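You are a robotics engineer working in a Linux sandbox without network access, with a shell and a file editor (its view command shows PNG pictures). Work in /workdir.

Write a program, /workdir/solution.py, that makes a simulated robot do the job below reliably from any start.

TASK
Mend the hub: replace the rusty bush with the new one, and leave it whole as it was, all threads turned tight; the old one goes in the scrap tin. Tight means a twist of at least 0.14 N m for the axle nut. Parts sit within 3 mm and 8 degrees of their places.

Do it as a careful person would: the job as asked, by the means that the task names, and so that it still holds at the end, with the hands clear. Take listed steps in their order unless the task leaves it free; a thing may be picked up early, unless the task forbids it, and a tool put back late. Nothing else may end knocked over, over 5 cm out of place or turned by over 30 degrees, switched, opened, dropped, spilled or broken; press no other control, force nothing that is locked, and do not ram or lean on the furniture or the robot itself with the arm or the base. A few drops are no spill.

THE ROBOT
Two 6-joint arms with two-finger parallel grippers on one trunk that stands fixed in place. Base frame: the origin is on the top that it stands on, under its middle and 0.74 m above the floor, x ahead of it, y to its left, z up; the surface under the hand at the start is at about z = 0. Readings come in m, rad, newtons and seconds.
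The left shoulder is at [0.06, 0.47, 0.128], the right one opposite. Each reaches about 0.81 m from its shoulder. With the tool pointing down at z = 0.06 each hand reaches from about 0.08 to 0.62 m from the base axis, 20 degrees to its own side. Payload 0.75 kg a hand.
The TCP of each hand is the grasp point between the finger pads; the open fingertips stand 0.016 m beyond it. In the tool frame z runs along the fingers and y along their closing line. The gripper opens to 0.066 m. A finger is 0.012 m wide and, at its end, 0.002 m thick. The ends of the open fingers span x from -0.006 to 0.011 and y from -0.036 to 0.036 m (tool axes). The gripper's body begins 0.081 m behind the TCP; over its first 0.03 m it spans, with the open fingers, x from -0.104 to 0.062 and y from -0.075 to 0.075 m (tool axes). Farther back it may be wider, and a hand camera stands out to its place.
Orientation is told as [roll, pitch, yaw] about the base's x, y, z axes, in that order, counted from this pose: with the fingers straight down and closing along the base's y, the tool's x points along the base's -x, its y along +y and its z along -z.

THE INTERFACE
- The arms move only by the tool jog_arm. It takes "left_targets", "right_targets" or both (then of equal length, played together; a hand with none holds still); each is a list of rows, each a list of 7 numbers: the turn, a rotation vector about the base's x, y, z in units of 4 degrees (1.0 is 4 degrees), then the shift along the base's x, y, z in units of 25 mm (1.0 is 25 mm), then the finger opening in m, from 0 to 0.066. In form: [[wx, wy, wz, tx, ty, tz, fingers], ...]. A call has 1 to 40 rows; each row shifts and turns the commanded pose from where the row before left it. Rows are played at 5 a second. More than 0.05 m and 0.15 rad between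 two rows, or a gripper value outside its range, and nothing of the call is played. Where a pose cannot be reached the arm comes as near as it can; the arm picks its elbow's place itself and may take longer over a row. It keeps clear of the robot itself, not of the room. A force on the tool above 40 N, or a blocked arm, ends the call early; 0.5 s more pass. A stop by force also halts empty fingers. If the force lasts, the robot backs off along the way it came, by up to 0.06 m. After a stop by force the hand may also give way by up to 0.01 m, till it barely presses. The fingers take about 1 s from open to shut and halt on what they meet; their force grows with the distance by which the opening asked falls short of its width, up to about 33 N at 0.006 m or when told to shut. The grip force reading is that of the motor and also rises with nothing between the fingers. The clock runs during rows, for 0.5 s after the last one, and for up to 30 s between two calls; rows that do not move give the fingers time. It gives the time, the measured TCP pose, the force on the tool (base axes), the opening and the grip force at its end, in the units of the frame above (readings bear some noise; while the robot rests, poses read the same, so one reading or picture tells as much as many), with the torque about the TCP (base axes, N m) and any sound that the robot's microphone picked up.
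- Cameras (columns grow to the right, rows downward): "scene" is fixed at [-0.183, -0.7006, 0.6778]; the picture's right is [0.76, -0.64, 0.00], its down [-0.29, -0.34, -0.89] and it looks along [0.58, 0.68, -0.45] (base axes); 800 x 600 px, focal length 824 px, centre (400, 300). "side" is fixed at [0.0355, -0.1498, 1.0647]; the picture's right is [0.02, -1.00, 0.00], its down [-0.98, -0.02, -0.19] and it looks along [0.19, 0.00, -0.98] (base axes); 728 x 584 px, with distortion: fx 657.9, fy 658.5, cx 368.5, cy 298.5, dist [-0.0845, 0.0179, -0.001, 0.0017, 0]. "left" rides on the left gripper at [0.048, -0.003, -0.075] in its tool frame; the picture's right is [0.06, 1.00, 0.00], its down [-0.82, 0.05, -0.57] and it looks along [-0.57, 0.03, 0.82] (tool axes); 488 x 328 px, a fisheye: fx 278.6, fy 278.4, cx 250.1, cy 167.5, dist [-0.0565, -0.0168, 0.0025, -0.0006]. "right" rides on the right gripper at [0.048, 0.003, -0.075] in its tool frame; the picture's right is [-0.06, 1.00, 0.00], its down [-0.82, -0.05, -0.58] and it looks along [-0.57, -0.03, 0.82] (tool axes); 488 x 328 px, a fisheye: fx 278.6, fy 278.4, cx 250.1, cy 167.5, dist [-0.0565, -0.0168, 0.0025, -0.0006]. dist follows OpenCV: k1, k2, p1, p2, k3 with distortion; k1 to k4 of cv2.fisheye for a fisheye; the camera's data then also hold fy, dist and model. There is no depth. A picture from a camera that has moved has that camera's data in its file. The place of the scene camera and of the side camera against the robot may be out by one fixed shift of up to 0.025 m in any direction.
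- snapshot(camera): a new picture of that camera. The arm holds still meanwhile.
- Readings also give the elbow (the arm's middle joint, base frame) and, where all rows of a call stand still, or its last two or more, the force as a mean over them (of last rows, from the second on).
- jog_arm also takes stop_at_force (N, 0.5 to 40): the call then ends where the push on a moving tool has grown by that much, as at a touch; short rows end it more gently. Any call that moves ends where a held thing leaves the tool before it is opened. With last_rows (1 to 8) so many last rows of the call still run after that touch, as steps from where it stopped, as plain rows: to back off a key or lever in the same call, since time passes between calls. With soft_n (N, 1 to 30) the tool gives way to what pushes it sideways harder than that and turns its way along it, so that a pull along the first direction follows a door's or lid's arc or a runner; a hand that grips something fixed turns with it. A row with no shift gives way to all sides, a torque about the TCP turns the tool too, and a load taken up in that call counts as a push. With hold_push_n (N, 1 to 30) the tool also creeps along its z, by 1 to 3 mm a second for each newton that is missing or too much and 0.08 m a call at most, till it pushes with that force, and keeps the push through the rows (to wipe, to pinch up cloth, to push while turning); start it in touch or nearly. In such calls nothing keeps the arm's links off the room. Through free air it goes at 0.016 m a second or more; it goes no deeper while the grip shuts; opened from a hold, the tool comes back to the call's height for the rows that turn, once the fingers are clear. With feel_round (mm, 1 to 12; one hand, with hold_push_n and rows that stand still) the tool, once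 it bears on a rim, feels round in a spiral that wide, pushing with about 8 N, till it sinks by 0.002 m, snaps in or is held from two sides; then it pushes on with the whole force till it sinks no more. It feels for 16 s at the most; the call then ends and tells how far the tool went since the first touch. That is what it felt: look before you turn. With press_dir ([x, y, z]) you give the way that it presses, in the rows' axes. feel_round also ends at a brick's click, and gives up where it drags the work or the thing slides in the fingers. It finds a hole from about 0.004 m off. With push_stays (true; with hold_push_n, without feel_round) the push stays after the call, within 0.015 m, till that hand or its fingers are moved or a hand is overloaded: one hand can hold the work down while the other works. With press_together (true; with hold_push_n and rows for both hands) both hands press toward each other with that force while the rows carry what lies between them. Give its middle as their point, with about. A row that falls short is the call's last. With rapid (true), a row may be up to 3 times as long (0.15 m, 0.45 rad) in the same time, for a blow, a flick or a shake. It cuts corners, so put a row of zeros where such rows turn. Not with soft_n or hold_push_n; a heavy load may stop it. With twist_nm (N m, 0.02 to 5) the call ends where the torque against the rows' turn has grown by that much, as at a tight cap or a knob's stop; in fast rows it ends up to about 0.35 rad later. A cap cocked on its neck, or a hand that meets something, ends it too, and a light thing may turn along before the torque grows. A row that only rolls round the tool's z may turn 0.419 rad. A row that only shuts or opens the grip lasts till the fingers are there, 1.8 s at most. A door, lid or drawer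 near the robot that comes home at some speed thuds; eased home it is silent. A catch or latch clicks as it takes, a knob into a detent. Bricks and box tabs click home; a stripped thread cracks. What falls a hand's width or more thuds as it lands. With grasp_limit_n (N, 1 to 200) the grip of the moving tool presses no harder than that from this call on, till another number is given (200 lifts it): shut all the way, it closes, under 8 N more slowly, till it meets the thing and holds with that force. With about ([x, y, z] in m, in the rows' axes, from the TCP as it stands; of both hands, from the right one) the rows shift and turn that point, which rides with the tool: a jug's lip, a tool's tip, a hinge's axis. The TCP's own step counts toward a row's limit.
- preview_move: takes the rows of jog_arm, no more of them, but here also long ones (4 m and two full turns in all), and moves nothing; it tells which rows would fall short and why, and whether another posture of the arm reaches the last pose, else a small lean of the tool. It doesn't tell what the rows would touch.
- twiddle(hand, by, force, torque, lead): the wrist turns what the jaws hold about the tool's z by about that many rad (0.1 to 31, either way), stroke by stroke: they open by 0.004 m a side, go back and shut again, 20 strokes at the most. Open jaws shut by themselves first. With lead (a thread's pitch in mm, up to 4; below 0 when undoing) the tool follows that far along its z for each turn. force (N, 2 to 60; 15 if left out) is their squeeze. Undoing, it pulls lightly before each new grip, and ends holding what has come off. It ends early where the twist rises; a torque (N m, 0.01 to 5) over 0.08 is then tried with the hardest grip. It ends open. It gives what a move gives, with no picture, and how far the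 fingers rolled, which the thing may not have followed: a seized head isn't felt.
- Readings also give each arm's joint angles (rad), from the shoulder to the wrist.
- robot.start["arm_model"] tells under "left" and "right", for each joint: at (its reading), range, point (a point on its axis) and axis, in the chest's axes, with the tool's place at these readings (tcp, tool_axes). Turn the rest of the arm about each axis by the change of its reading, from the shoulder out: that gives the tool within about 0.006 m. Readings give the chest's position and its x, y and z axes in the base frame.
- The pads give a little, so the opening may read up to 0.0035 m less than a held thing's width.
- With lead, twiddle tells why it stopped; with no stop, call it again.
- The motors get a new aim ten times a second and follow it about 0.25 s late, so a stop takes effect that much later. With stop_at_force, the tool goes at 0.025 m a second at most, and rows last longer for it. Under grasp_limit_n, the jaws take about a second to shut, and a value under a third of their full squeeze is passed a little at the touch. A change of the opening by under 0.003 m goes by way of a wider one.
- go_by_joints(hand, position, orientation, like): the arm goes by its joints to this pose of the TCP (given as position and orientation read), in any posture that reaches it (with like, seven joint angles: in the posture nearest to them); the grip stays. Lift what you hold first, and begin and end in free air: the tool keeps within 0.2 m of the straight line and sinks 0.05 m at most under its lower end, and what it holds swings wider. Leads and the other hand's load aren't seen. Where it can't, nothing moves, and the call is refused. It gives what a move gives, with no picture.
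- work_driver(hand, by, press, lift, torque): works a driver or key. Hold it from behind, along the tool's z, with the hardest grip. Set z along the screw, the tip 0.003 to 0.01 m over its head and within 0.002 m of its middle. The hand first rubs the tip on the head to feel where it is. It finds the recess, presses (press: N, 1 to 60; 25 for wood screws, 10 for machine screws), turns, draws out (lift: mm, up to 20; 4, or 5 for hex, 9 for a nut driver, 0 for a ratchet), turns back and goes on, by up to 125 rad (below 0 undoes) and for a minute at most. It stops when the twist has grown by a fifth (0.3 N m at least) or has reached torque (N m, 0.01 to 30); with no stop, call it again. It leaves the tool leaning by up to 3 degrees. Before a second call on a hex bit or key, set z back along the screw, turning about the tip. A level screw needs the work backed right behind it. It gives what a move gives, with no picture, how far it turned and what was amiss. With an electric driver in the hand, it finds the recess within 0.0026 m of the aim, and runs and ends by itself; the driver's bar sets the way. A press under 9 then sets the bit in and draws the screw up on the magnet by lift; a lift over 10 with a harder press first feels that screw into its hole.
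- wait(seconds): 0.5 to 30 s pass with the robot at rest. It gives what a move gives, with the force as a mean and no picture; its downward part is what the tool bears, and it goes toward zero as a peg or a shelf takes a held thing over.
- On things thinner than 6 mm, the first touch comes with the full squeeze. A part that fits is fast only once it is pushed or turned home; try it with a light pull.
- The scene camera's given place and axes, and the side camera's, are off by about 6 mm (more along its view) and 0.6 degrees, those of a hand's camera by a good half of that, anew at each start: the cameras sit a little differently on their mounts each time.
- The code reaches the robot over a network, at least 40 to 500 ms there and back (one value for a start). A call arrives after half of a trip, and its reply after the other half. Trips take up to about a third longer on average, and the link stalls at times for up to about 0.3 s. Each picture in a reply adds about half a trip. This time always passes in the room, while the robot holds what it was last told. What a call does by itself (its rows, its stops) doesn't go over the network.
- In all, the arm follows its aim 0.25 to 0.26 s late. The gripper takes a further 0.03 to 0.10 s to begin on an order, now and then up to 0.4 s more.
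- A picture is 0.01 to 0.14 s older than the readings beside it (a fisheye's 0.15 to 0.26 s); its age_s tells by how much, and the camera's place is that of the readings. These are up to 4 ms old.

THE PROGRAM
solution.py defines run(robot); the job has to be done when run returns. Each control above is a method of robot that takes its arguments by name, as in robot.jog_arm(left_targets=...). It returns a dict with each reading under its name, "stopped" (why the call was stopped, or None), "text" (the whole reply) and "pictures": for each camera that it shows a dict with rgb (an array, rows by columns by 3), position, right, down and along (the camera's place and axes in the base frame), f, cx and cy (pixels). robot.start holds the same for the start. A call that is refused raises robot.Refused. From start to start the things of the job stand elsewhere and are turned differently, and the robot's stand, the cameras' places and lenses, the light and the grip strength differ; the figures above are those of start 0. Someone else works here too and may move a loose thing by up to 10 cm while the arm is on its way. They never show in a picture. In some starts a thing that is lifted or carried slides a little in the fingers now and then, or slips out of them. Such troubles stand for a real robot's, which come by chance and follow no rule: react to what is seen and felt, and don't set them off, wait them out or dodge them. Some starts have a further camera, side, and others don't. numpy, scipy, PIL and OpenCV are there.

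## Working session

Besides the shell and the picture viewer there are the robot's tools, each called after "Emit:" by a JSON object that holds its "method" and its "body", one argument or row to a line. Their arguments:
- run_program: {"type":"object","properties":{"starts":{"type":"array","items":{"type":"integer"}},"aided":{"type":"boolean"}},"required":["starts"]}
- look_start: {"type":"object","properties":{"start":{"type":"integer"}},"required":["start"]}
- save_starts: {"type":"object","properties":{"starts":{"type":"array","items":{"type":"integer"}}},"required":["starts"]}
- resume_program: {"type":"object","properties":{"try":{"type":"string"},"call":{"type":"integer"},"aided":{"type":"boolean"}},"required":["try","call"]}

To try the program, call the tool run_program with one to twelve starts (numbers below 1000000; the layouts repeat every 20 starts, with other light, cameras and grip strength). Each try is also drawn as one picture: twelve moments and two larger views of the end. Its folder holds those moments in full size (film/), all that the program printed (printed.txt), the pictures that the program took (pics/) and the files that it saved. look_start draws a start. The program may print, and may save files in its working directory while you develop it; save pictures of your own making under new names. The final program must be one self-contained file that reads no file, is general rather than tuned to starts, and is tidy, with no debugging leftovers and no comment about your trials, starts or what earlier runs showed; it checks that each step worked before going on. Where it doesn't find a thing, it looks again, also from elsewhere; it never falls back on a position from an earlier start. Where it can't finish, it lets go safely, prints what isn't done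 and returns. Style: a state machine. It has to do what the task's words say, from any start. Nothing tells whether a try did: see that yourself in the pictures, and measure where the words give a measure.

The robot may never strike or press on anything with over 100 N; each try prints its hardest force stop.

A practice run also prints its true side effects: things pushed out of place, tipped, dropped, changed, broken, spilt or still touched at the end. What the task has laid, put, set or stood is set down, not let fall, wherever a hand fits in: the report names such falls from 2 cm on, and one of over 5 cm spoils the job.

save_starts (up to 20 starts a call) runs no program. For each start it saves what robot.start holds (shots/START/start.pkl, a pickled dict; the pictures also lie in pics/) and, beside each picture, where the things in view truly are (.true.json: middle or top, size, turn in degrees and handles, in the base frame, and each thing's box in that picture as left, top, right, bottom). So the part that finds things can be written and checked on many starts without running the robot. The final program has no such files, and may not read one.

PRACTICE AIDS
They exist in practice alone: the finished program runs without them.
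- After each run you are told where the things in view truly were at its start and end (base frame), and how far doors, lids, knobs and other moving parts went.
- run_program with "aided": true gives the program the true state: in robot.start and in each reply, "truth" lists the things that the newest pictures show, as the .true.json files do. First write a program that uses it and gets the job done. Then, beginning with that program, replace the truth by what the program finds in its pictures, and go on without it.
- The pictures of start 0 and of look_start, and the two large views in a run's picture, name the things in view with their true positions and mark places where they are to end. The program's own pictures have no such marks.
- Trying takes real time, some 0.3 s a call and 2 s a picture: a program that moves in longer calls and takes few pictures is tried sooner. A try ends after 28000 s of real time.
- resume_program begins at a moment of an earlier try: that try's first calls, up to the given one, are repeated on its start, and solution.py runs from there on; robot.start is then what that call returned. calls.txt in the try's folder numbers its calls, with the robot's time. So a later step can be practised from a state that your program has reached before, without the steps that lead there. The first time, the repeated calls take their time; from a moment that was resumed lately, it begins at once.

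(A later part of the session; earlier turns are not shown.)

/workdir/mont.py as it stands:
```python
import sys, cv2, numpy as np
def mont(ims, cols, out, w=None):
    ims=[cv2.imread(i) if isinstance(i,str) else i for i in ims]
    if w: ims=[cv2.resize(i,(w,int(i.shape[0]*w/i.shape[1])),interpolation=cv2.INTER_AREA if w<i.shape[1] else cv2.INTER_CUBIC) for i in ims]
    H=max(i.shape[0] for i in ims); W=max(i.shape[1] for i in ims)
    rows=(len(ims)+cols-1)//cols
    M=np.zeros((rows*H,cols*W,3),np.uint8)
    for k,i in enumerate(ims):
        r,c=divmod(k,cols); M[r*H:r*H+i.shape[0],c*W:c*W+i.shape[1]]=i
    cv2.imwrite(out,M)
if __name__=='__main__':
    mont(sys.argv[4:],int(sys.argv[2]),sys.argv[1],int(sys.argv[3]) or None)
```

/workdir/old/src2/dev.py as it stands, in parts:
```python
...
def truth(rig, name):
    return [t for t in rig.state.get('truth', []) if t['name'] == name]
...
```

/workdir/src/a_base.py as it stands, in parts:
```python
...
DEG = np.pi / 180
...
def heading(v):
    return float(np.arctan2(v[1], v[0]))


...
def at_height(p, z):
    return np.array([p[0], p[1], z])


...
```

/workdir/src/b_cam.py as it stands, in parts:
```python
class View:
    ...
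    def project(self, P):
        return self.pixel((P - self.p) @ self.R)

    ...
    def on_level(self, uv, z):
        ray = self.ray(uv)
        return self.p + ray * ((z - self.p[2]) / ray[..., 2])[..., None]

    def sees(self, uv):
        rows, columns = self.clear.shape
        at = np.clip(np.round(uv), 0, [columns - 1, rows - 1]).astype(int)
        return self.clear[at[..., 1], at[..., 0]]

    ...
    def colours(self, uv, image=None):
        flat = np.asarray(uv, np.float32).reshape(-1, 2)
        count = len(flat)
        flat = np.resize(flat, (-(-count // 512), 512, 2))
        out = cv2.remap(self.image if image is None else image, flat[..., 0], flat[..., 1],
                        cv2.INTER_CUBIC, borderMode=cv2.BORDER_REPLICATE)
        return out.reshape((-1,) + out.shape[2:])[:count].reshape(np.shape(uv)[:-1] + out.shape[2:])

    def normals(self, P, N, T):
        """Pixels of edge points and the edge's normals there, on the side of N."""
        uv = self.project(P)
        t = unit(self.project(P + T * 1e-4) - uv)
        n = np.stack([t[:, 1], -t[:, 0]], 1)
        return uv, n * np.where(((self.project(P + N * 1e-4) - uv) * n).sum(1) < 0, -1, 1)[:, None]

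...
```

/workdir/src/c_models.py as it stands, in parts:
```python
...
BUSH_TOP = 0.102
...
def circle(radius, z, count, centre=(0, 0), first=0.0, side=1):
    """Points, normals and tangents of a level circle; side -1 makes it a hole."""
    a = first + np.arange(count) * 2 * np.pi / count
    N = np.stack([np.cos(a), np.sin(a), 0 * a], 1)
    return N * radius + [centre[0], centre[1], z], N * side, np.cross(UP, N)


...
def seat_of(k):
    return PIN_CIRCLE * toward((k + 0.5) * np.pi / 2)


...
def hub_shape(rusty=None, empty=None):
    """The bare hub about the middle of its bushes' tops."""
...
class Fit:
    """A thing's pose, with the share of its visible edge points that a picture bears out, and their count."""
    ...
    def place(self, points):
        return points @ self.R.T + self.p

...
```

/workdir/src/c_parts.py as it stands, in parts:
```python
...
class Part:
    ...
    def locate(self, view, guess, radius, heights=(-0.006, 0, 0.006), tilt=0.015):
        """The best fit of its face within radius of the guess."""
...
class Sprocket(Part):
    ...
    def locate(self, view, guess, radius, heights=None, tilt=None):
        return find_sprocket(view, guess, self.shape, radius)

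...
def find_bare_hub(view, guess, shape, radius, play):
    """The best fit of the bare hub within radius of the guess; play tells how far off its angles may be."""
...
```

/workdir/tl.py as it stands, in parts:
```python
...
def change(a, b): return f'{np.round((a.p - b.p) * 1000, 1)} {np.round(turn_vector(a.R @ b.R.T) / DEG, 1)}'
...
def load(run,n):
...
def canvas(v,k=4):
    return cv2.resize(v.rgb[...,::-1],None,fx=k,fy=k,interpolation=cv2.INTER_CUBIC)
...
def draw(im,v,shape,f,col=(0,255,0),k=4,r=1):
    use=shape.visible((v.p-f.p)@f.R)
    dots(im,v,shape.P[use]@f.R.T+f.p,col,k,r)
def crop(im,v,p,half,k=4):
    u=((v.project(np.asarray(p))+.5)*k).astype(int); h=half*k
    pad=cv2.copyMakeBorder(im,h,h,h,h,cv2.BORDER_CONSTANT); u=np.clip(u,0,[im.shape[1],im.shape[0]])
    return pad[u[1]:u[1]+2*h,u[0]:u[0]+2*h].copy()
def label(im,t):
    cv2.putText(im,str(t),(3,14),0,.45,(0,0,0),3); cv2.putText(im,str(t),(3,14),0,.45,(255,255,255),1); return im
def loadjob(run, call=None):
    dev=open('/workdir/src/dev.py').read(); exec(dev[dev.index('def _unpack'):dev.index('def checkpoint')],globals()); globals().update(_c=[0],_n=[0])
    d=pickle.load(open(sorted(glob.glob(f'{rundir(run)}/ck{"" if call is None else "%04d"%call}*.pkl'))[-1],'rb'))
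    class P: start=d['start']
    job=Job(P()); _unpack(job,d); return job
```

```bash
cd /workdir; cat src/g_job.py src/dev.py; cat tl.py ed.py
```

```text
class Job(Hands):
    """The state machine. Each state does one step, checks it and names the next state."""

    def __init__(self, robot):
        super().__init__(robot)
        self.wrench = None

    def survey(self):
        for arm in self.arms:
            arm.go_home()
        self.find_hub()
        for arm in (self.right, self.left):
            self.visit_hub(arm)
        self.wrench = min(self.arms, key=lambda arm: apart(arm.kin.shoulder, self.hub.p))
        return 'find_loose_things'

    def find_hub(self):
        for y in (0, 0.15, -0.15):
            point = np.array([0.34, y, PLATE])
            fits, _ = self.sprocket.scan(self.look_at(self.right, point, 0.25), PLATE - self.sprocket.height, point, 0.16)
            if best(fits).share > 0.55:
                fit = self.sprocket.locate(self.look_at(self.right, best(fits).p, 0.19), best(fits), 0.02)
                note('hub', best(fits).share, fit.share, fit.p)
                if fit.share > 0.6:
                    self.hub = Fit(at_height(fit.p, PLATE), about_z(fit.yaw))
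                    self.right.correct(fit, self.hub)
                    for part in (self.nut, self.spacer, self.sprocket):
                        part.pose, part.seated = self.seat(part), True
                    return
        raise Setback('the hub is nowhere to be seen')

    def find_loose_things(self):
        self.find_tin(self.left)
        self.find(self.left, self.bush)
        return 'take_off_nut'

    def sight_nut(self, arm, view):
        """Note how high the nut sits on the axle and how it is turned."""
        fit = self.nut.on_axle(view, self.hub.p)
        note('nut', round(fit.share, 2), np.round((fit.p - at_height(self.hub.p, 0.15)) * 1000, 1), round(fit.yaw / DEG))
        if fit.share < 0.45:
            raise Setback('the nut does not show on the axle')
        self.nut.pose = Fit(at_height(self.hub.p, fit.p[2]), about_z(fit.yaw))

    def wrench_pose(self, arm, roll):
        """A grip on the nut's flats with the last joint at most that far rolled, anticlockwise from above."""
        bearing = arm.kin.bearing(self.hub.p)
        yaw = bearing + roll - np.sign(roll) * self.nut.period / 2
        yaw += wrap(self.nut.pose.yaw - yaw, self.nut.period)
        return arm.within_reach(Fit(self.nut.pose.p + UP * (TIP - self.nut.depth), tool_axes(yaw)), self.nut.stretch)

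    def reach_for_nut(self, arm):
        self.sight_nut(arm, self.visit_hub(arm))
        arm.fingers(0.036)
        self.travel(arm, arm.within_reach(self.wrench_pose(arm, 0.5).shifted(UP * 0.016)))
        self.sight_nut(arm, self.sight_hub(arm, arm.look()))
        arm.move(self.wrench_pose(arm, 0.5), speed=0.006)

    def grip_nut(self, arm, roll):
        """With the fingers round the nut: open, roll back and shut on its flats."""
        arm.fingers(0.036)
        arm.roll(roll - np.sign(roll) * 0.2 - arm.rolled)
        self.sight_nut(arm, self.sight_hub(arm, arm.look()))
        arm.settle(self.wrench_pose(arm, roll), 0.7 * MM, 4)
        note('grip', change(arm.tool, self.wrench_pose(arm, roll)))
        self.shut_on(arm, self.nut)

    def take_off_nut(self):
        arm, nut = self.wrench, self.nut
        self.choose_spot(arm, nut)
        if not nut.seated:
            self.take(arm, nut)
        else:
            self.reach_for_nut(arm)
            for stroke in range(16):
                self.grip_nut(arm, -ROLL)
                arm.roll(ROLL - arm.rolled)
                if nut.pose.p[2] < nut.top - 0.001 and stroke < 9:
                    continue
                self.grip_nut(arm, 0.5)
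                if self.lift(arm, nut):
                    break
                arm.part = None
                arm.move(arm.tool, free=False)
            else:
                raise Setback('the nut does not come off')
        self.park(arm)
        return 'take_off_spacer'

    def take_off(self, arm, part):
        self.choose_spot(arm, part)
        self.take(arm, part)
        self.park(arm)

    def take_off_spacer(self):
        self.take_off(self.wrench, self.spacer)
        return 'take_off_sprocket'

    def take_off_sprocket(self):
        self.take_off(self.right, self.sprocket)
        return 'find_rusty_bush'

    def find_rusty_bush(self):
        view = self.visit_hub(self.left)
        shares = [rust(view, self.bush_seat(k)) for k in range(4)]
        note('rust', np.round(shares, 2))
        if max(shares) < sorted(shares)[-2] + 0.15:
            raise Setback('no bush shows as rusty')
        self.socket = int(np.argmax(shares))
        self.rusty.pose, self.rusty.seated = self.seat(self.rusty), True
        return 'scrap_rusty_bush'

    def scrap_rusty_bush(self):
        arm = self.left
        self.find_tin(arm)
        self.take(arm, self.rusty)
        self.find_tin(arm)
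        self.set_down(arm, at_height(self.tin.p, 0.012))
        view = self.look_at(arm, self.tin.p, 0.22)
        self.tin = find_tin(view) or self.tin
        self.recognise(self.rusty, view, self.rusty.pose, 0.01)
        return 'fit_new_bush'

    def fit(self, arm, part):
        self.take(arm, part, for_hub=True)
        self.insert(arm)
        view = self.visit_hub(arm)
        if part is not self.sprocket:
            fit = part.locate(view, part.pose, 0.003)
            note('seated', part.name, round(fit.share, 2), change(fit, part.pose))

    def fit_new_bush(self):
        self.fit(self.left, self.bush)
        return 'fit_sprocket'

    def fit_sprocket(self):
        self.visit_hub(self.right)
        self.fit(self.right, self.sprocket)
        return 'fit_spacer'

    def fit_spacer(self):
        self.visit_hub(self.wrench)
        self.fit(self.wrench, self.spacer)
        return 'fit_nut'

    def fit_nut(self):
        self.fit(self.wrench, self.nut)
        return 'run_nut_down'

    def run_nut_down(self):
        arm = self.wrench
        self.reach_for_nut(arm)
        for _ in range(14):
            self.grip_nut(arm, ROLL)
            if not arm.roll(-ROLL - arm.rolled, 0.3, twist_nm=0.15):
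                return 'tighten_nut'
        raise Setback('the nut does not run down')

    def tighten_nut(self):
        arm = self.wrench
        self.grip_nut(arm, 1.5)
        arm.roll(-1.5, 0.04, twist_nm=0.22)
        arm.fingers(0.036)
        arm.move(arm.within_reach(arm.tool.shifted(UP * 0.025)), speed=0.01)
        self.sight_nut(arm, self.visit_hub(arm))
        return 'withdraw'

    def withdraw(self):
        for arm in self.arms:
            self.travel(arm, arm.home)
        return 'done'

    def recover(self):
        raise SystemExit

    def work(self, state='survey'):
        setbacks = 0
        while state != 'done':
            try:
                checkpoint(self, state)
                state = getattr(self, state)()
            except Setback as setback:
                say(f'{state}: {setback}')
                return


def run(robot):
    Job(robot).work()


import pickle, os
np.set_printoptions(precision=4, suppress=True, linewidth=200)
RESUME = None
_look = Arm.look
_n = [0]
def _dev_look(self):
    v = _look(self)
    d = {k: x for k, x in v.__dict__.items() if k in ('focal', 'middle', 'dist', 'p', 'R')}
    d['clear'] = np.packbits(v.clear)
    pr = lambda f: f and (f.p, f.R)
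    pickle.dump(dict(view=d, arm=self.name, tool=pr(self.tool), hold=pr(self.hold) if self.part else None, part=getattr(self.part, 'name', None), q=self.q, state={k: x for k, x in self.rig.state.items() if k not in ('pictures', 'text', 'arm_model')}, shift=self.shift, offsets=self.offsets, mount=pr(self.mount),
                     hub=pr(_job[0].hub), socket=_job[0].socket, poses={p.name: pr(p.pose) for p in _job[0].parts}), open(f'snap{_n[0]:03d}.pkl', 'wb'))
    cv2.imwrite(f'snap{_n[0]:03d}.png', v.rgb[..., ::-1]); v.number = _n[0]; _n[0] += 1
    return v
Arm.look = _dev_look
_call = Rig.call
_c = [0]
_job = [None]
def angles(R): return np.round(np.degrees(Rotation.from_matrix(R @ FINGERS_DOWN).as_euler('xyz')), 1)
def change(a, b): return f'{np.round((a.p - b.p) * 1000, 1)} {np.round(turn_vector(a.R @ b.R.T) / DEG, 1)}'
def _dev_call(self, control, **a):
    r = _call(self, control, **a); _c[0] += 1
    h = a.get('hand') or a.get('camera') or ('left' if 'left_targets' in a else 'right')
    if h not in ('left', 'right'): h = 'left'
    s = self.state; arm = getattr(self, h)
    extra = {k: v for k, v in r.items() if not k.startswith(('left', 'right', 'chest', 'stops so')) and k not in ('stopped', 'text', 'time', 'pictures', 'truth', 'taken')}
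    with open('trace.txt', 'a') as f:
        if control == 'snapshot': print(_c[0], f'snap{_n[0]}', h[0], file=f)
        else: print(_c[0], f"{s['time']:.0f}", h[0], np.round(arm.tool.p * 1000, 1), angles(arm.tool.R), 'F', np.round(s[h + '_contact_force']).astype(int), 'Tz', s[h + '_torque'][2], 'gap', round(s[h + '_finger_gap'] * 1000, 1),
              {k: v for k, v in a.items() if 'targets' not in k and k not in ('hand', 'camera', 'position', 'orientation')} or '', (r.get('stopped') or '')[:90], extra or '', 'OUT OF REACH ' + r['text'][-300:] if 'out of reach' in r['text'] else '', file=f)
    return r
Rig.call = _dev_call
_follow = Arm.follow
def _dev_follow(self, path, free=True):
    d = dict(call=_c[0] + 1, arm=self.name, before=self.q, path=np.array(path), bias=self.bias.copy(), free=free, part=getattr(self.part, 'name', None), goal=self.pose(path[-1]).p)
    r = _follow(self, path, free)
    d.update(after=self.q, p=self.tool.p, F=self.value('contact_force'), T=self.value('torque'), done=r)
    with open('moves.pkl', 'ab') as f: pickle.dump(d, f)
    return r
Arm.follow = _dev_follow
def note(*a):
    with open('trace.txt', 'a') as f: print('   #', *a, file=f)
def say(*a):
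    print(f'[{_c[0]}]', *a); note(*a)
def _pack(job):
    pr = lambda f: f and (f.p, f.R)
    plain = lambda o: {k: (('fit', pr(v)) if isinstance(v, Fit) else ('part', job.parts.index(v)) if isinstance(v, Part) else ('arm', v.name) if isinstance(v, Arm) else ('raw', v))
                       for k, v in o.__dict__.items() if not isinstance(v, (Rig, Kinematics, Shape, tuple))}
    return dict(job=plain(job), parts=[{k: v for k, v in plain(p).items() if k in ('pose', 'seated', 'spot')} for p in job.parts], arms=[plain(a) for a in job.arms], start=job.rig._start, c=_c[0], n=_n[0])
def _unpack(job, d):
    def put(o, items):
        for k, (kind, v) in items.items():
            setattr(o, k, Fit(*v) if kind == 'fit' else job.parts[v] if kind == 'part' else getattr(job, v) if kind == 'arm' else v)
    put(job, d['job'])
    for o, items in zip(job.parts + job.arms, d['parts'] + d['arms']): put(o, items)
    _c[0], _n[0] = d['c'], d['n']
def checkpoint(job, state):
    _job[0] = job
    note('=====', state, 'at call', _c[0])
    d = _pack(job); d['state'] = state
    pickle.dump(d, open(f'ck{_c[0]:04d}_{state}.pkl', 'wb'))
def run(robot):
    if RESUME:
        import glob
        d = pickle.load(open(glob.glob(f'/workdir/runs/{RESUME[0]}*/ck{RESUME[1]:04d}_*.pkl')[0], 'rb'))
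        class Proxy:
            start = d['start']
            def __getattr__(self, k): return getattr(robot, k)
        job = Job(Proxy()); job.rig._start = d['start']; _unpack(job, d)
        job.rig.state.update(robot.start)
        for a in job.arms: a.update()
        _job[0] = job
        if 'experiment' in globals(): return experiment(job)
        return job.work(RESUME[2] if len(RESUME) > 2 else d['state'])
    job = Job(robot); job.rig._start = dict(robot.start); _job[0] = job
    job.rig._start['pictures'] = {k: v for k, v in robot.start['pictures'].items() if k in ('left', 'right')}
    note('mount', job.left.mount.share, job.right.mount.share)
    if 'experiment' in globals(): return experiment(job)
    job.work()
import pickle, numpy as np, cv2, sys, glob, os, time
np.set_printoptions(precision=4, suppress=True, linewidth=200)
src=''.join(open('/workdir/src/'+f).read() for f in sorted(os.listdir('/workdir/src')) if f.endswith('.py') and f!='dev.py')
exec(compile(src,'solution','exec'),globals())
from mont import mont
def note(*a): print('   #',*a)
def change(a, b): return f'{np.round((a.p - b.p) * 1000, 1)} {np.round(turn_vector(a.R @ b.R.T) / DEG, 1)}'
def rundir(run):
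    return sorted(glob.glob(f'/workdir/runs/{run}' if 'start' in run else f'/workdir/runs/{run}*'))[0] if not run.startswith('/') else run
def load(run,n):
    f=f'{rundir(run)}/snap{n:03d}'
    d=pickle.load(open(f+'.pkl','rb'))
    v=View.__new__(View); v.__dict__.update(d['view'])
    if not hasattr(v,'rgb'):
        v.rgb=cv2.imread(f+'.png')[...,::-1].copy(); v.clear=np.unpackbits(v.clear).reshape(v.rgb.shape[:2])>0
    v.image=v.rgb.astype(np.float32); v.meta=d
    v.truth={t['name']:t for t in d['state'].get('truth',[])}
    return v
def moves(run):
    out=[]
    with open(rundir(run)+'/moves.pkl','rb') as f:
        while True:
            try: out.append(pickle.load(f))
            except EOFError: return out
def canvas(v,k=4):
    return cv2.resize(v.rgb[...,::-1],None,fx=k,fy=k,interpolation=cv2.INTER_CUBIC)
def dots(im,v,P,col=(0,255,0),k=4,r=1):
    for u in v.project(np.asarray(P)):
        cv2.circle(im,(int(round(((u[0]+.5)*k-.5)*16)),int(round(((u[1]+.5)*k-.5)*16))),int(r*16),col,-1,cv2.LINE_AA,4)
def draw(im,v,shape,f,col=(0,255,0),k=4,r=1):
    use=shape.visible((v.p-f.p)@f.R)
    dots(im,v,shape.P[use]@f.R.T+f.p,col,k,r)
def crop(im,v,p,half,k=4):
    u=((v.project(np.asarray(p))+.5)*k).astype(int); h=half*k
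    pad=cv2.copyMakeBorder(im,h,h,h,h,cv2.BORDER_CONSTANT); u=np.clip(u,0,[im.shape[1],im.shape[0]])
    return pad[u[1]:u[1]+2*h,u[0]:u[0]+2*h].copy()
def label(im,t):
    cv2.putText(im,str(t),(3,14),0,.45,(0,0,0),3); cv2.putText(im,str(t),(3,14),0,.45,(255,255,255),1); return im
def loadjob(run, call=None):
    dev=open('/workdir/src/dev.py').read(); exec(dev[dev.index('def _unpack'):dev.index('def checkpoint')],globals()); globals().update(_c=[0],_n=[0])
    d=pickle.load(open(sorted(glob.glob(f'{rundir(run)}/ck{"" if call is None else "%04d"%call}*.pkl'))[-1],'rb'))
    class P: start=d['start']
    job=Job(P()); _unpack(job,d); return job
def sub(f,a,b,n=1):
    f='/workdir/src/'+f
    s=open(f).read(); assert s.count(a)==n,(f,a,s.count(a)); open(f,'w').write(s.replace(a,b))
def between(f,a,b,new):
    f='/workdir/src/'+f
    s=open(f).read(); assert s.count(a)==1,(f,a,s.count(a)); i=s.index(a); j=s.index(b,i+1) if b else len(s); open(f,'w').write(s[:i]+new+s[j:])
```

```bash
cd /workdir; ls runs; ls runs/024*; cat runs/024*/trace.txt | tail -50
```

```text
002_start1
003_start13
004_start13
005_start13
005_start14
006_start14
007_start14
008_start13
009_start13
010_start13
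011_start13
012_start13
013_start13
014_start13
015_start10
015_start16
015_start19
015_start5
015_start7
015_start8
016_start19
017_start19
018_start13
019_start13
020_start13
021_start13
022_start13
023_start13
024_start13
calls.txt
ck0222_fit_new_bush.pkl
film
film.png
moves.pkl
pics
printed.txt
snap051.pkl
snap051.png
snap052.pkl
snap052.png
snap053.pkl
snap053.png
snap054.pkl
snap054.png
solution.py
trace.txt
   # ===== fit_new_bush at call 222
223 540 l [257.8 183.3 103.1] [ -0.    0.1 -56. ] F [-2  4 -2] Tz 0.03 gap 42.1    
224 snap51 l
   # recognise new bush 0.89 [ 1.  -1.8  0.3] [-0.2 -0.1 -0. ]
225 542 l [258.1 183.  103.5] [  0.    0.  -55.6] F [-2  4 -2] Tz 0.02 gap 45.8    
226 545 l [265.  172.   60.4] [  0.    0.1 -59.7] F [ 1 -1 -2] Tz -0.06 gap 45.8    
227 snap52 l
   # recognise new bush 0.78 [0.1 1.2 0.1] [ 0.1  0.1 -0. ]
228 548 l [262.4 171.9  45.8] [  0.1   0.  -60. ] F [-1  1 -1] Tz -0.03 gap 45.8    
229 550 l [262.4 171.8  45.8] [  0.1  -0.  -60. ] F [-1  2 -1] Tz -0.01 gap 24.9    
230 552 l [261.9 172.3  53.9] [  0.1  -0.1 -60. ] F [-1  1 -2] Tz 0.0 gap 24.9    
231 555 l [261.5 172.6  75.6] [  0.   -0.1 -60. ] F [0 2 0] Tz 0.01 gap 24.9    
232 snap53 l
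   # in hand new bush 0.66 [ 0.9  0.  -1.5] [-0.3  0.7 -0. ]
233 561 l [305.6  70.1 140.2] [ -0.4  -0.6 -53.8] F [-1  1 -2] Tz 0.02 gap 24.9    
234 snap54 l
   # in hand new bush 0.58 [ 0.4 -0.  -0.9] [ 0.2  0.  -0. ]
   # hub 0.44 71 [-3.5  3.9  3.8] [-0.2  0.  -0.1]
   # fit_new_bush: the hub does not show as it should
```

```bash
cd /workdir; cat > t.py <<'E'
from tl import *
v=load('024',54); m=v.meta
job=loadjob('022',222)
im=canvas(v,3)
true=Fit(at_height(job.hub.p,BUSH_TOP),job.hub.R)
print(job.hub.p, job.socket, job.hub.yaw/DEG)
cv2.imwrite('v/a0.png',im)
draw(im,v,hub_shape(None,job.socket),true,k=3)
cv2.imwrite('v/a1.png',im)
for k,t in v.truth.items(): print(k,t)
E
python3 t.py
```

```text
[0.3279 0.0454 0.11  ] 0 86.29285963850094
rear wheel hub {'name': 'rear wheel hub', 'centre': [0.321, 0.059, 0.083], 'size': [0.15, 0.14, 0.142], 'yaw': -94.0, 'tilt': 0, 'foot_top_z': [0.012, 0.154]}
bush {'name': 'bush', 'centre': [0.293, 0.035, 0.09], 'size': [0.026, 0.026, 0.024], 'yaw': -94.0, 'tilt': 0, 'foot_top_z': [0.078, 0.102]}
gold sprocket {'name': 'gold sprocket', 'centre': [0.33, -0.172, 0.033], 'size': [0.138, 0.138, 0.041], 'yaw': -110.0, 'tilt': 0, 'foot_top_z': [0.012, 0.053]}
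axle spacer {'name': 'axle spacer', 'centre': [0.159, 0.223, 0.007], 'size': [0.022, 0.022, 0.014], 'yaw': -110.0, 'tilt': 0, 'foot_top_z': [0.0, 0.014]}
axle nut {'name': 'axle nut', 'centre': [0.27, 0.365, 0.006], 'size': [0.022, 0.019, 0.011], 'yaw': -150.0, 'tilt': 0, 'foot_top_z': [0.0, 0.011]}
rusty bush {'name': 'rusty bush', 'centre': [0.357, 0.218, 0.028], 'size': [0.026, 0.026, 0.024], 'yaw': -69.0, 'tilt': 0, 'foot_top_z': [0.016, 0.04]}
tin {'name': 'tin', 'top': [0.35, 0.225, 0.016], 'size': [0.104, 0.079], 'yaw': 104.0}
grey job board {'name': 'grey job board', 'centre': [0.345, 0.027, 0.01], 'size': [0.58, 0.27, 0.02], 'yaw': -89.0, 'tilt': 0, 'foot_top_z': [0.0, 0.02]}
scrap tin {'name': 'scrap tin', 'centre': [0.35, 0.225, 0.027], 'size': [0.11, 0.085, 0.03], 'yaw': 104.0, 'tilt': 0, 'foot_top_z': [0.012, 0.042]}
brake pad carton {'name': 'brake pad carton', 'centre': [0.285, -0.48, 0.011], 'size': [0.078, 0.05, 0.022], 'yaw': -90.0, 'tilt': 0, 'foot_top_z': [0.0, 0.022]}
spark plug carton {'name': 'spark plug carton', 'centre': [0.215, -0.48, 0.012], 'size': [0.088, 0.025, 0.023], 'yaw': -90.0, 'tilt': 0, 'foot_top_z': [0.0, 0.023]}
fork seal carton {'name': 'fork seal carton', 'centre': [0.368, -0.48, 0.01], 'size': [0.05, 0.05, 0.02], 'yaw': -90.0, 'tilt': 0, 'foot_top_z': [0.0, 0.02]}
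rear hub leaflet {'name': 'rear hub leaflet', 'centre': [0.609, 0.025, 0.133], 'size': [0.42, 0.193, 0.265], 'yaw': -90.0, 'tilt': 0, 'foot_top_z': [0.0, 0.265]}
```

View /workdir/v/a1.png

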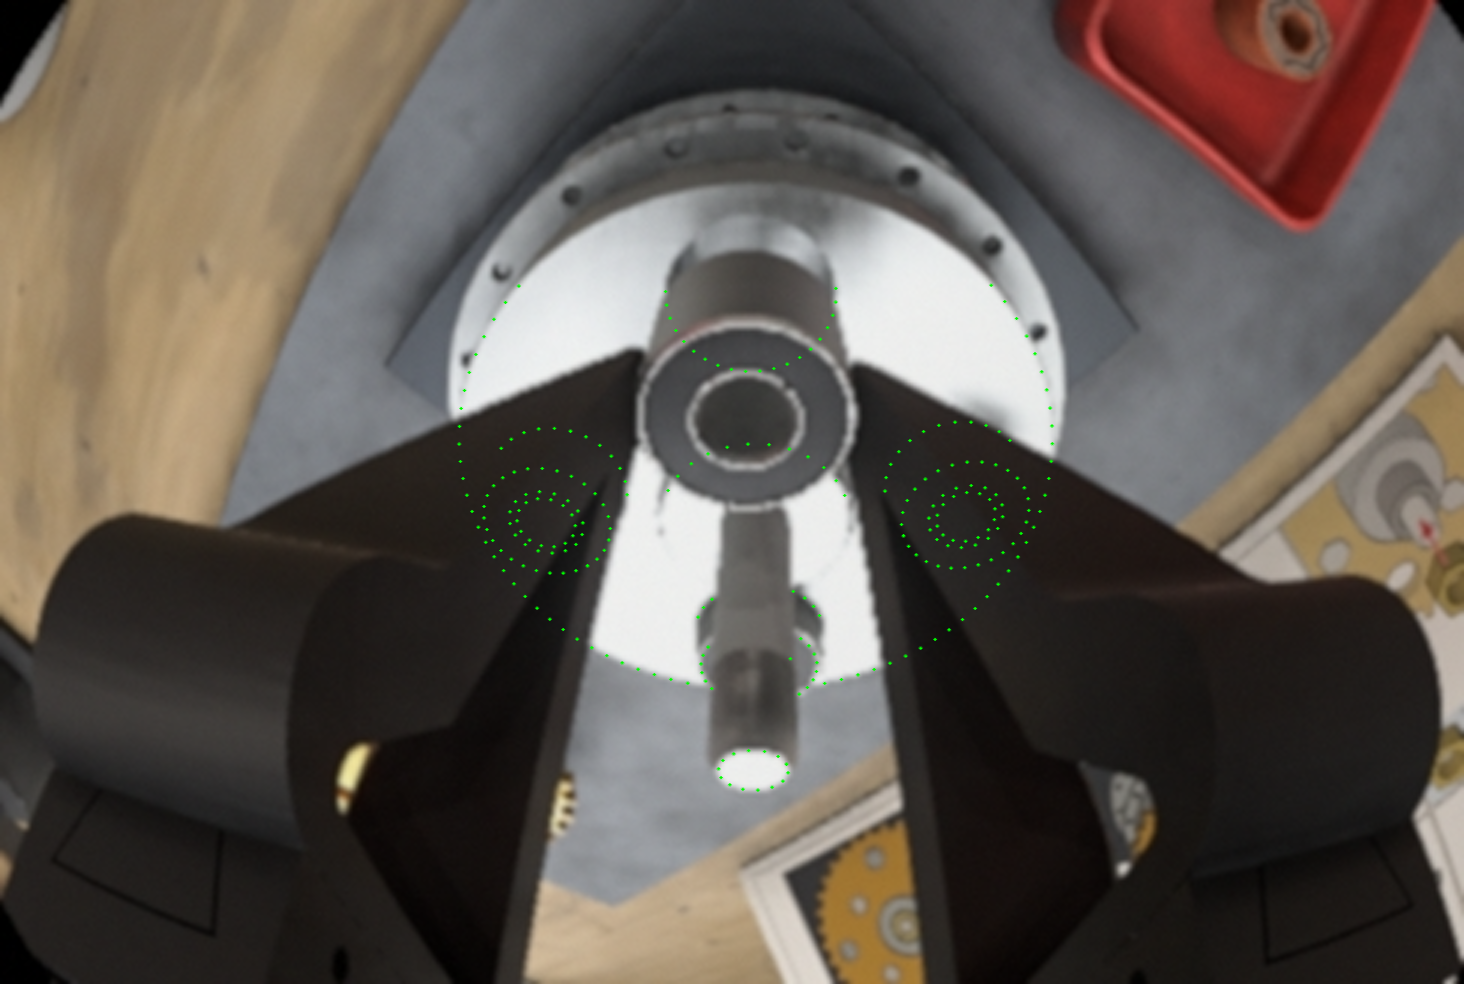

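```bash
cd /workdir; grep -A2 -h "snap" runs/021*/trace.txt runs/022*/trace.txt | grep -E "snap|hub|hand|recog" | tail -50
```

```text
189 snap42 r
   # recognise sprocket 0.88 [-0.7 -1.2  0.5] [-0.3  0.1  0.1]
192 snap43 l
   # hub 0.8 334 [-0.3 -0.2  2.3] [-0.1  0.1 -0.1]
194 snap44 l
196 snap45 l
   # hub 0.9 302 [-0.1  0.1  0.2] [-0.1 -0.1 -0.1]
199 snap46 l
   # hub 0.86 157 [-1.   1.3 -1.3] [-0.3 -0.3  0.1]
204 snap47 l
   # in hand rusty bush 0.8 [-1.3 -0.   3.3] [-0.6  0.9 -0. ]
206 snap48 l
   # in hand rusty bush 0.85 [-1.6  0.1  3.7] [-0.4  0.7 -0. ]
208 snap49 l
   # in hand rusty bush 0.83 [-1.8  0.1  4.1] [-0.7  0.4  0. ]
210 snap50 l
   # in hand rusty bush 0.9 [-1.4  0.   3.3] [-0.4  0.6  0. ]
212 snap51 l
   # in hand rusty bush 1.0 [-1.  0.  3.] [-0.7  0.8  0. ]
214 snap52 l
   # in hand rusty bush 0.8 [-1.4  0.1  3.4] [-0.6  0.9 -0. ]
216 snap53 l
   # in hand rusty bush 0.88 [-3.4  0.2  6.5] [ 0.1  0.4 -0. ]
218 snap54 l
   # in hand rusty bush 0.93 [-3.   0.2  5.8] [ 0.4  0.9 -0. ]
220 snap55 l
   # in hand rusty bush 0.88 [-1.6  0.1  3.8] [-0.5  0.6 -0. ]
222 snap56 l
   # in hand rusty bush 0.98 [-3.2  0.2  6.2] [ 0.   0.7 -0. ]
224 snap57 l
   # in hand rusty bush 0.95 [-1.4  0.1  3.6] [-0.4  0.5 -0. ]
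226 snap58 l
   # in hand rusty bush 0.8 [-1.6  0.1  3.9] [ 0.3  0.4 -0. ]
228 snap59 l
   # in hand rusty bush 0.83 [-2.8  0.2  5.6] [ 0.3  0.7 -0. ]
194 snap44 l
196 snap45 l
   # hub 0.92 297 [ 0.2 -0.   0. ] [-0.1 -0.2 -0.1]
199 snap46 l
   # hub 0.85 157 [-1.1  1.7 -1. ] [-0.2 -0.2  0.1]
205 snap47 l
   # in hand rusty bush 0.8 [-1.1  0.1  2.8] [-0.3  0.8 -0. ]
207 snap48 l
   # in hand rusty bush 0.9 [ 1.3 -0.1 -1.7] [-0.4  0.1  0. ]
209 snap49 l
   # in hand rusty bush 0.85 [ 1.  -0.1 -2. ] [ 0.4 -0.6  0. ]
222 snap50 l
   # recognise rusty bush 0.88 [ 2.4 -3.9 -4.6] [-0.  -0.1 -0. ]
224 snap51 l
   # recognise new bush 0.95 [ 1.1 -1.8 -0.3] [-0.2 -0.1 -0. ]
```

```bash
cd /workdir; cat > t.py <<'E'
from tl import *
job=loadjob('022',222)
true=Fit(at_height(job.hub.p,BUSH_TOP),job.hub.R)
ims=[]
for run,n in (('022',45),('022',46),('022',47),('024',54)):
    v=load(run,n)
    ims.append(label(crop(canvas(v,3),v,at_height(job.hub.p,0.09),125,3),(run,n)))
cv2.imwrite('v/a0.png',np.vstack([np.hstack(ims[:2]),np.hstack(ims[2:])]))
E
python3 t.py
```

```text
(no output)
```

View /workdir/v/a0.png

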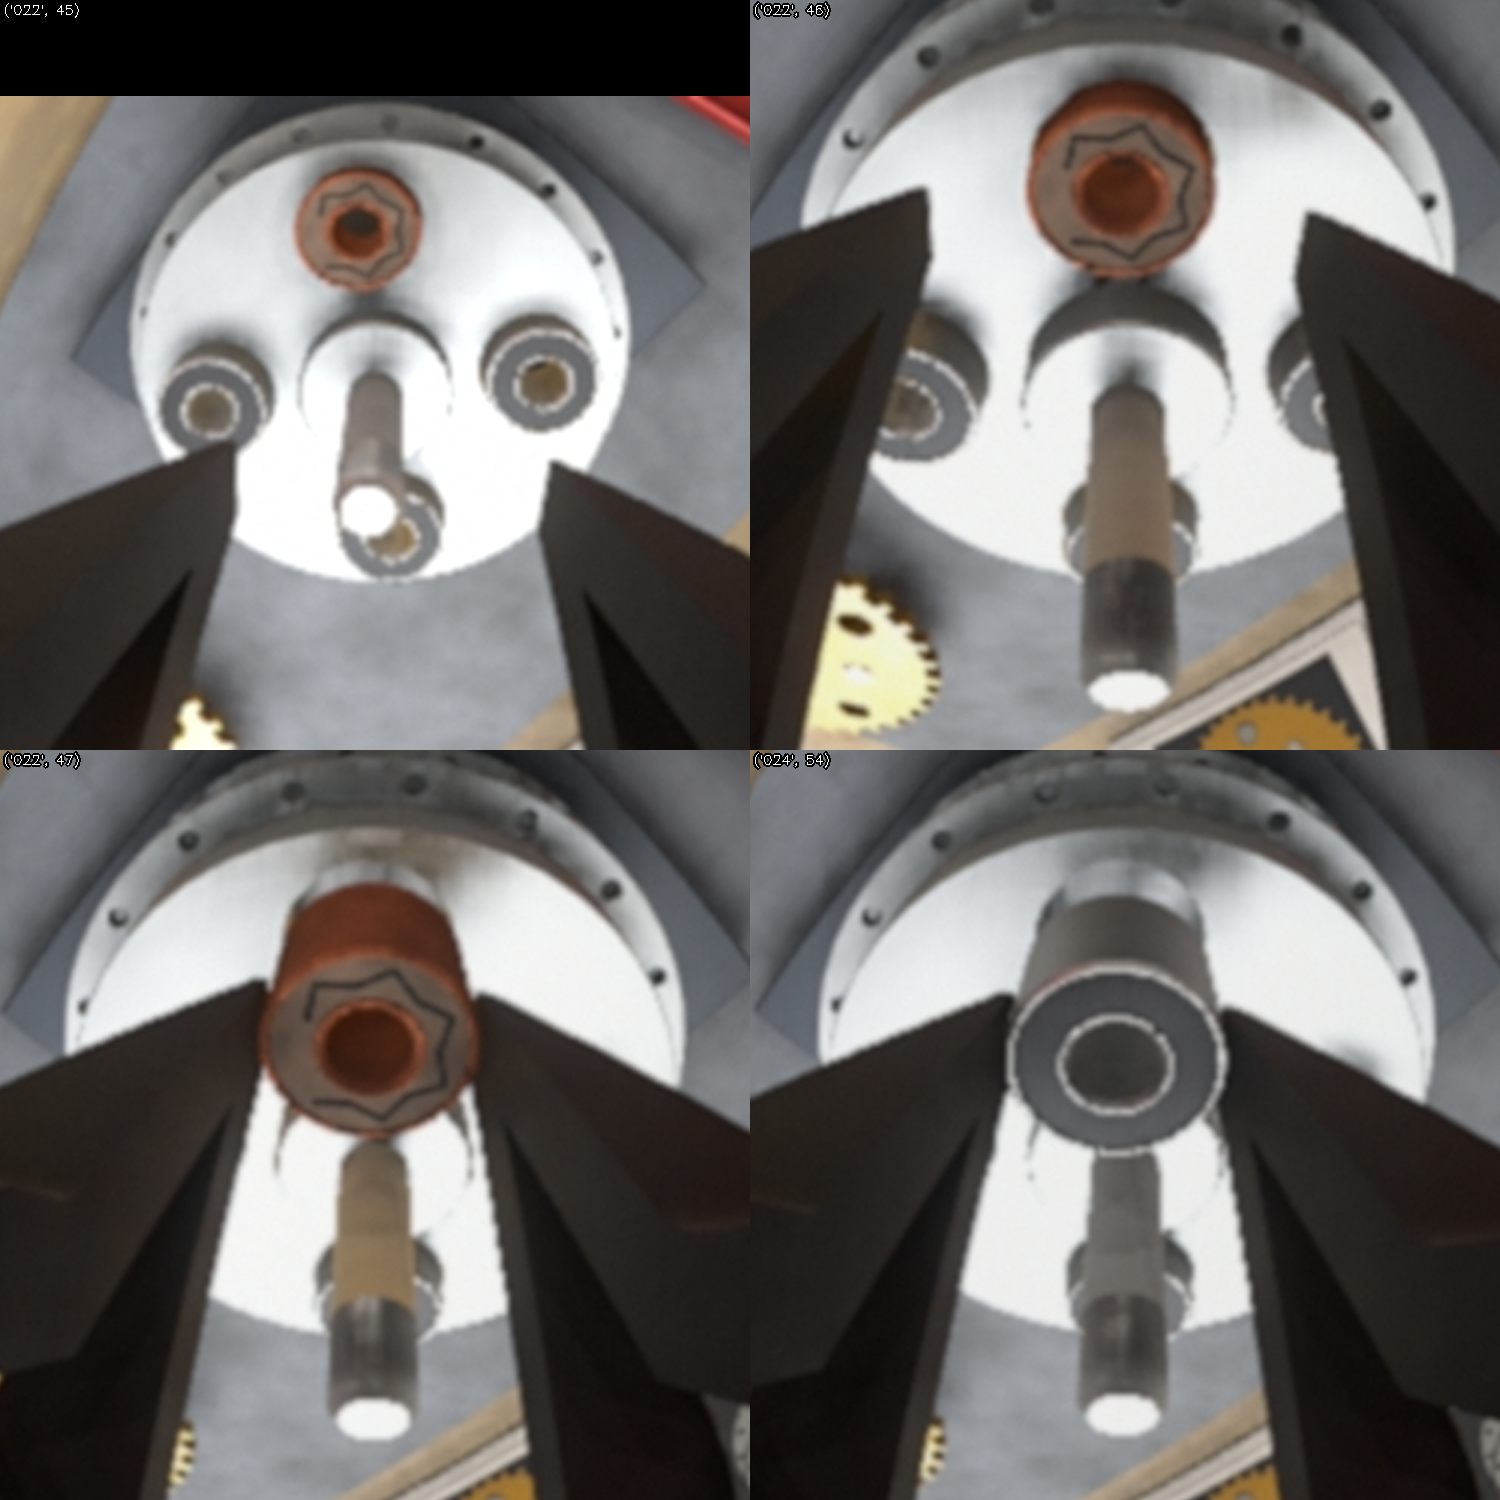

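```bash
cd /workdir; cat > t.py <<'E'
from tl import *
job=loadjob('022',222)
true=Fit(at_height(job.hub.p,BUSH_TOP),job.hub.R)
def ridge_pts(v,f,r,reach=2.5,n=48):
    P,N,T=circle(r,0,n)
    uv,nn=v.normals(f.place(P),N@f.R.T,T@f.R.T)
    s=np.arange(-reach-2,reach+2.01,.25)
    prof=v.colours(uv[:,None]+nn[:,None]*s[None,:,None]).mean(2)
    k=6
    g=prof[:,k:-k]-np.maximum(prof[:,:-2*k],prof[:,2*k:]); s=s[k:-k]
    g2=prof[:,k:-k]-(prof[:,:-2*k]+prof[:,2*k:])/2
    b=np.clip(g2.argmax(1),1,len(s)-2); row=np.arange(len(b))
    a,bb,c=g2[row,b-1],g2[row,b],g2[row,b+1]
    off=s[b]+.25*np.clip(.5*(a-c)/np.minimum(a-2*bb+c,-1e-6),-1,1)
    ok=(g[row,b]>10)&v.sees(uv)
    return (uv+nn*off[:,None])[ok]
def radii(v,f,uv):
    ray=v.ray(uv); nz=f.R[:,2]
    X=v.p+ray*(((f.p-v.p)@nz)/(ray@nz))[:,None]
    L=(X-f.p)@f.R
    return L[:,:2]
def circ(L):
    r=least_squares(lambda x:np.linalg.norm(L-x[:2],axis=1)-x[2],[0,0,10.],loss='cauchy',f_scale=.1)
    return r.x, np.median(np.abs(r.fun)), len(L)
for run,n in (('022',45),('021',45),('021',43),('022',46)):
    v=load(run,n)
    sh=hub_shape(job.socket,None)
    seen=find_bare_hub(v,true,sh,0.006,0.01); print(run,n,seen.share,change(seen,true))
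    for k in range(4):
        if k==job.socket: continue
        f=seen@Fit(seat_of(k),np.eye(3))
        for r in (0.0122,0.006):
            uv=ridge_pts(v,f,r,1.5)
            if len(uv)>12: print('  ',k,r,*circ(radii(v,f,uv)*1000), 'dist',np.linalg.norm(f.p-v.p).round(3))
for n in (51,52,53,54):
    v=load('024',n); m=v.meta
    f=Fit(*m['tool'])@Fit(*m['hold']) if m['hold'] else Fit(*m['poses']['new bush'])
    f0=job.bush.locate(v,f,0.004)
    print(n,f0.share,change(f0,f))
    f=Fit(v.on_level(v.project(f0.p),f.p[2]),f.R)
    for r in (0.0122,0.006):
        uv=ridge_pts(v,f,r,2.5)
        if len(uv)>12: print('  ',r,*circ(radii(v,f,uv)*1000), 'dist',np.linalg.norm(f.p-v.p).round(3), f.p[2])
    rr=np.arange(3,15,.25)
    prof=np.array([np.median(v.colours(v.project(f.place(circle(r/1000,0,48)[0]))).mean(1)) for r in rr])
    print(dict(zip(rr,prof.round().astype(int))))
E
python3 t.py | sed 's/np.float64//g; s/np.int64//g; s/[()]//g'
```

```text
022 45 0.9090909090909091 [ 0.2 -0.  -0. ] [-0.1 -0.1 -0.1]
   1 0.0122 [-1.0044  0.068  12.6646] 0.09565567424624533 21 dist 0.184
   1 0.006 [ 0.0052 -0.0323  5.9451] 0.06568612069831481 45 dist 0.184
   2 0.0122 [-0.2059  0.502  12.0994] 0.16703072884759695 16 dist 0.194
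   2 0.006 [0.0959 0.1433 6.1004] 0.09763236124201136 33 dist 0.194
   3 0.0122 [-0.0904  0.1349 11.8076] 0.04907859954750471 19 dist 0.18
   3 0.006 [-0.1334  0.0266  5.9779] 0.09769371669201776 46 dist 0.18
021 45 0.9039735099337748 [-0.1  0.1  0.2] [-0.  -0.1 -0.1]
   1 0.0122 [-0.0803 -0.0849 11.7945] 0.12237568581355962 20 dist 0.184
   1 0.006 [-0.0156 -0.0908  6.0102] 0.06298103786691556 48 dist 0.184
   2 0.0122 [-0.1019  0.7028 12.1519] 0.060648730052728084 13 dist 0.194
   2 0.006 [0.1278 0.2661 5.9885] 0.08580640948497642 33 dist 0.194
   3 0.0122 [ 0.066   0.3084 11.6416] 0.04705343004754159 18 dist 0.18
   3 0.006 [-0.0234  0.0466  5.9921] 0.04781521724620896 46 dist 0.18
021 43 0.9158249158249159 [-0.3 -0.2  2.3] [-0.2  0.  -0.1]
   1 0.0122 [-0.1107 -0.0698 11.9161] 0.10053682177243495 22 dist 0.185
   1 0.006 [-0.1173  0.0212  5.9679] 0.09103663812484708 47 dist 0.185
   2 0.0122 [-0.0618  0.2994 11.9901] 0.12264180558813553 18 dist 0.196
   2 0.006 [0.1926 0.3625 6.0932] 0.1333220605163632 33 dist 0.196
   3 0.0122 [ 0.2358  0.4585 11.4984] 0.050310737762869095 19 dist 0.182
   3 0.006 [-0.058  -0.0263  6.0067] 0.0664683181634027 37 dist 0.182
022 46 0.8535031847133758 [-1.1  1.7 -1. ] [-0.3 -0.2  0.1]
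   1 0.006 [ 0.0349 -0.1841  5.8705] 0.06530256828513581 24 dist 0.135
   2 0.0122 [ 0.2621  0.1299 11.8228] 0.07659496218048467 13 dist 0.156
51 0.8936170212765957 [ 1.  -1.8  0.3] [-0.2 -0.1 -0. ]
   0.0122 [ 0.0083 -0.0372 12.2182] 0.0796379408589738 48 dist 0.154 0.036612364397672764
   0.006 [-0.0176 -0.1016  6.3171] 0.04431574798508997 43 dist 0.154 0.036612364397672764
{3.0: 82, 3.25: 82, 3.5: 83, 3.75: 83, 4.0: 83, 4.25: 83, 4.5: 83, 4.75: 84, 5.0: 88, 5.25: 92, 5.5: 102, 5.75: 116, 6.0: 126, 6.25: 133, 6.5: 132, 6.75: 126, 7.0: 115, 7.25: 103, 7.5: 94, 7.75: 89, 8.0: 86, 8.25: 86, 8.5: 87, 8.75: 87, 9.0: 88, 9.25: 88, 9.5: 88, 9.75: 87, 10.0: 87, 10.25: 86, 10.5: 85, 10.75: 88, 11.0: 94, 11.25: 106, 11.5: 123, 11.75: 138, 12.0: 149, 12.25: 154, 12.5: 147, 12.75: 137, 13.0: 122, 13.25: 110, 13.5: 102, 13.75: 98, 14.0: 96, 14.25: 96, 14.5: 96, 14.75: 98}
52 0.776595744680851 [0.1 1.2 0.1] [ 0.1  0.1 -0. ]
   0.0122 [ 0.0393 -0.0172 12.1526] 0.04873768314973326 48 dist 0.109 0.03691198495997687
   0.006 [ 0.0409 -0.0724  6.2842] 0.030699916693226914 48 dist 0.109 0.03691198495997687
{3.0: 92, 3.25: 92, 3.5: 93, 3.75: 94, 4.0: 95, 4.25: 94, 4.5: 92, 4.75: 91, 5.0: 90, 5.25: 93, 5.5: 103, 5.75: 125, 6.0: 146, 6.25: 159, 6.5: 149, 6.75: 126, 7.0: 103, 7.25: 87, 7.5: 81, 7.75: 81, 8.0: 83, 8.25: 84, 8.5: 84, 8.75: 84, 9.0: 84, 9.25: 84, 9.5: 83, 9.75: 84, 10.0: 84, 10.25: 83, 10.5: 81, 10.75: 79, 11.0: 80, 11.25: 91, 11.5: 114, 11.75: 144, 12.0: 163, 12.25: 166, 12.5: 154, 12.75: 130, 13.0: 109, 13.25: 100, 13.5: 97, 13.75: 97, 14.0: 99, 14.25: 100, 14.5: 101, 14.75: 101}
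53 0.6363636363636364 [-0.1  0.   0.2] [ 0.2 -0.1 -0. ]
   0.0122 [ 0.0778  0.0854 12.2046] 0.032784021015785925 33 dist 0.096 0.06678016923282508
   0.006 [0.0612 0.0864 6.287 ] 0.046642252808434925 48 dist 0.096 0.06678016923282508
{3.0: 46, 3.25: 46, 3.5: 46, 3.75: 47, 4.0: 48, 4.25: 50, 4.5: 54, 4.75: 57, 5.0: 60, 5.25: 66, 5.5: 83, 5.75: 112, 6.0: 144, 6.25: 159, 6.5: 153, 6.75: 129, 7.0: 102, 7.25: 84, 7.5: 81, 7.75: 82, 8.0: 83, 8.25: 83, 8.5: 84, 8.75: 84, 9.0: 82, 9.25: 81, 9.5: 81, 9.75: 80, 10.0: 79, 10.25: 79, 10.5: 78, 10.75: 77, 11.0: 73, 11.25: 77, 11.5: 95, 11.75: 128, 12.0: 159, 12.25: 165, 12.5: 155, 12.75: 128, 13.0: 93, 13.25: 77, 13.5: 71, 13.75: 66, 14.0: 65, 14.25: 66, 14.5: 65, 14.75: 62}
54 0.5945945945945946 [-0.2  0.3  0.8] [-0.1  0.1  0. ]
   0.0122 [ 0.0291 -0.011  12.0427] 0.025859969279965256 22 dist 0.094 0.13288267220539696
   0.006 [-0.0048  0.0056  6.1929] 0.035333447921967576 48 dist 0.094 0.13288267220539696
{3.0: 54, 3.25: 54, 3.5: 55, 3.75: 55, 4.0: 56, 4.25: 57, 4.5: 58, 4.75: 59, 5.0: 62, 5.25: 70, 5.5: 89, 5.75: 118, 6.0: 141, 6.25: 151, 6.5: 136, 6.75: 110, 7.0: 88, 7.25: 76, 7.5: 77, 7.75: 78, 8.0: 78, 8.25: 78, 8.5: 79, 8.75: 78, 9.0: 78, 9.25: 77, 9.5: 77, 9.75: 77, 10.0: 76, 10.25: 76, 10.5: 74, 10.75: 71, 11.0: 72, 11.25: 86, 11.5: 114, 11.75: 143, 12.0: 162, 12.25: 156, 12.5: 138, 12.75: 116, 13.0: 103, 13.25: 94, 13.5: 92, 13.75: 92, 14.0: 92, 14.25: 90, 14.5: 91, 14.75: 91}
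```

```bash
cd /workdir; cat > t.py <<'E'
from tl import *
job=loadjob('022',222)
true=Fit(at_height(job.hub.p,BUSH_TOP),job.hub.R)
data=[]
for run,n in (('022',45),('021',43),('022',46),('022',47),('024',54)):
    v=load(run,n)
    seen=true
    if n<47: seen=find_bare_hub(v,true,hub_shape(job.socket,None),0.006,0.01)
    data.append((v,seen))
# rectified top views at a few heights
rows=[]
for v,seen in data:
    row=[]
    for z in (0.0917,0.082):
        a=np.radians(np.arange(-130,130,0.5))+heading(v.p-seen.p)-seen.yaw
        r=np.arange(0.045,0.072,0.0002)
        P=np.stack([r[:,None]*np.cos(a),r[:,None]*np.sin(a),0*r[:,None]*a+z-BUSH_TOP],-1)
        im=np.clip(v.colours(v.project(seen.place(P))),0,255).astype(np.uint8)[...,::-1].copy()
        for rr in (0.05,0.055,0.06,0.065,0.07): im[int(round((rr-0.045)/0.0002)),::8]=(0,255,0)
        row.append(im)
    rows.append(np.hstack(row))
cv2.imwrite('v/a0.png',cv2.resize(np.vstack(rows),None,fx=1.4,fy=1.4))
E
python3 t.py
```

```text
(no output)
```

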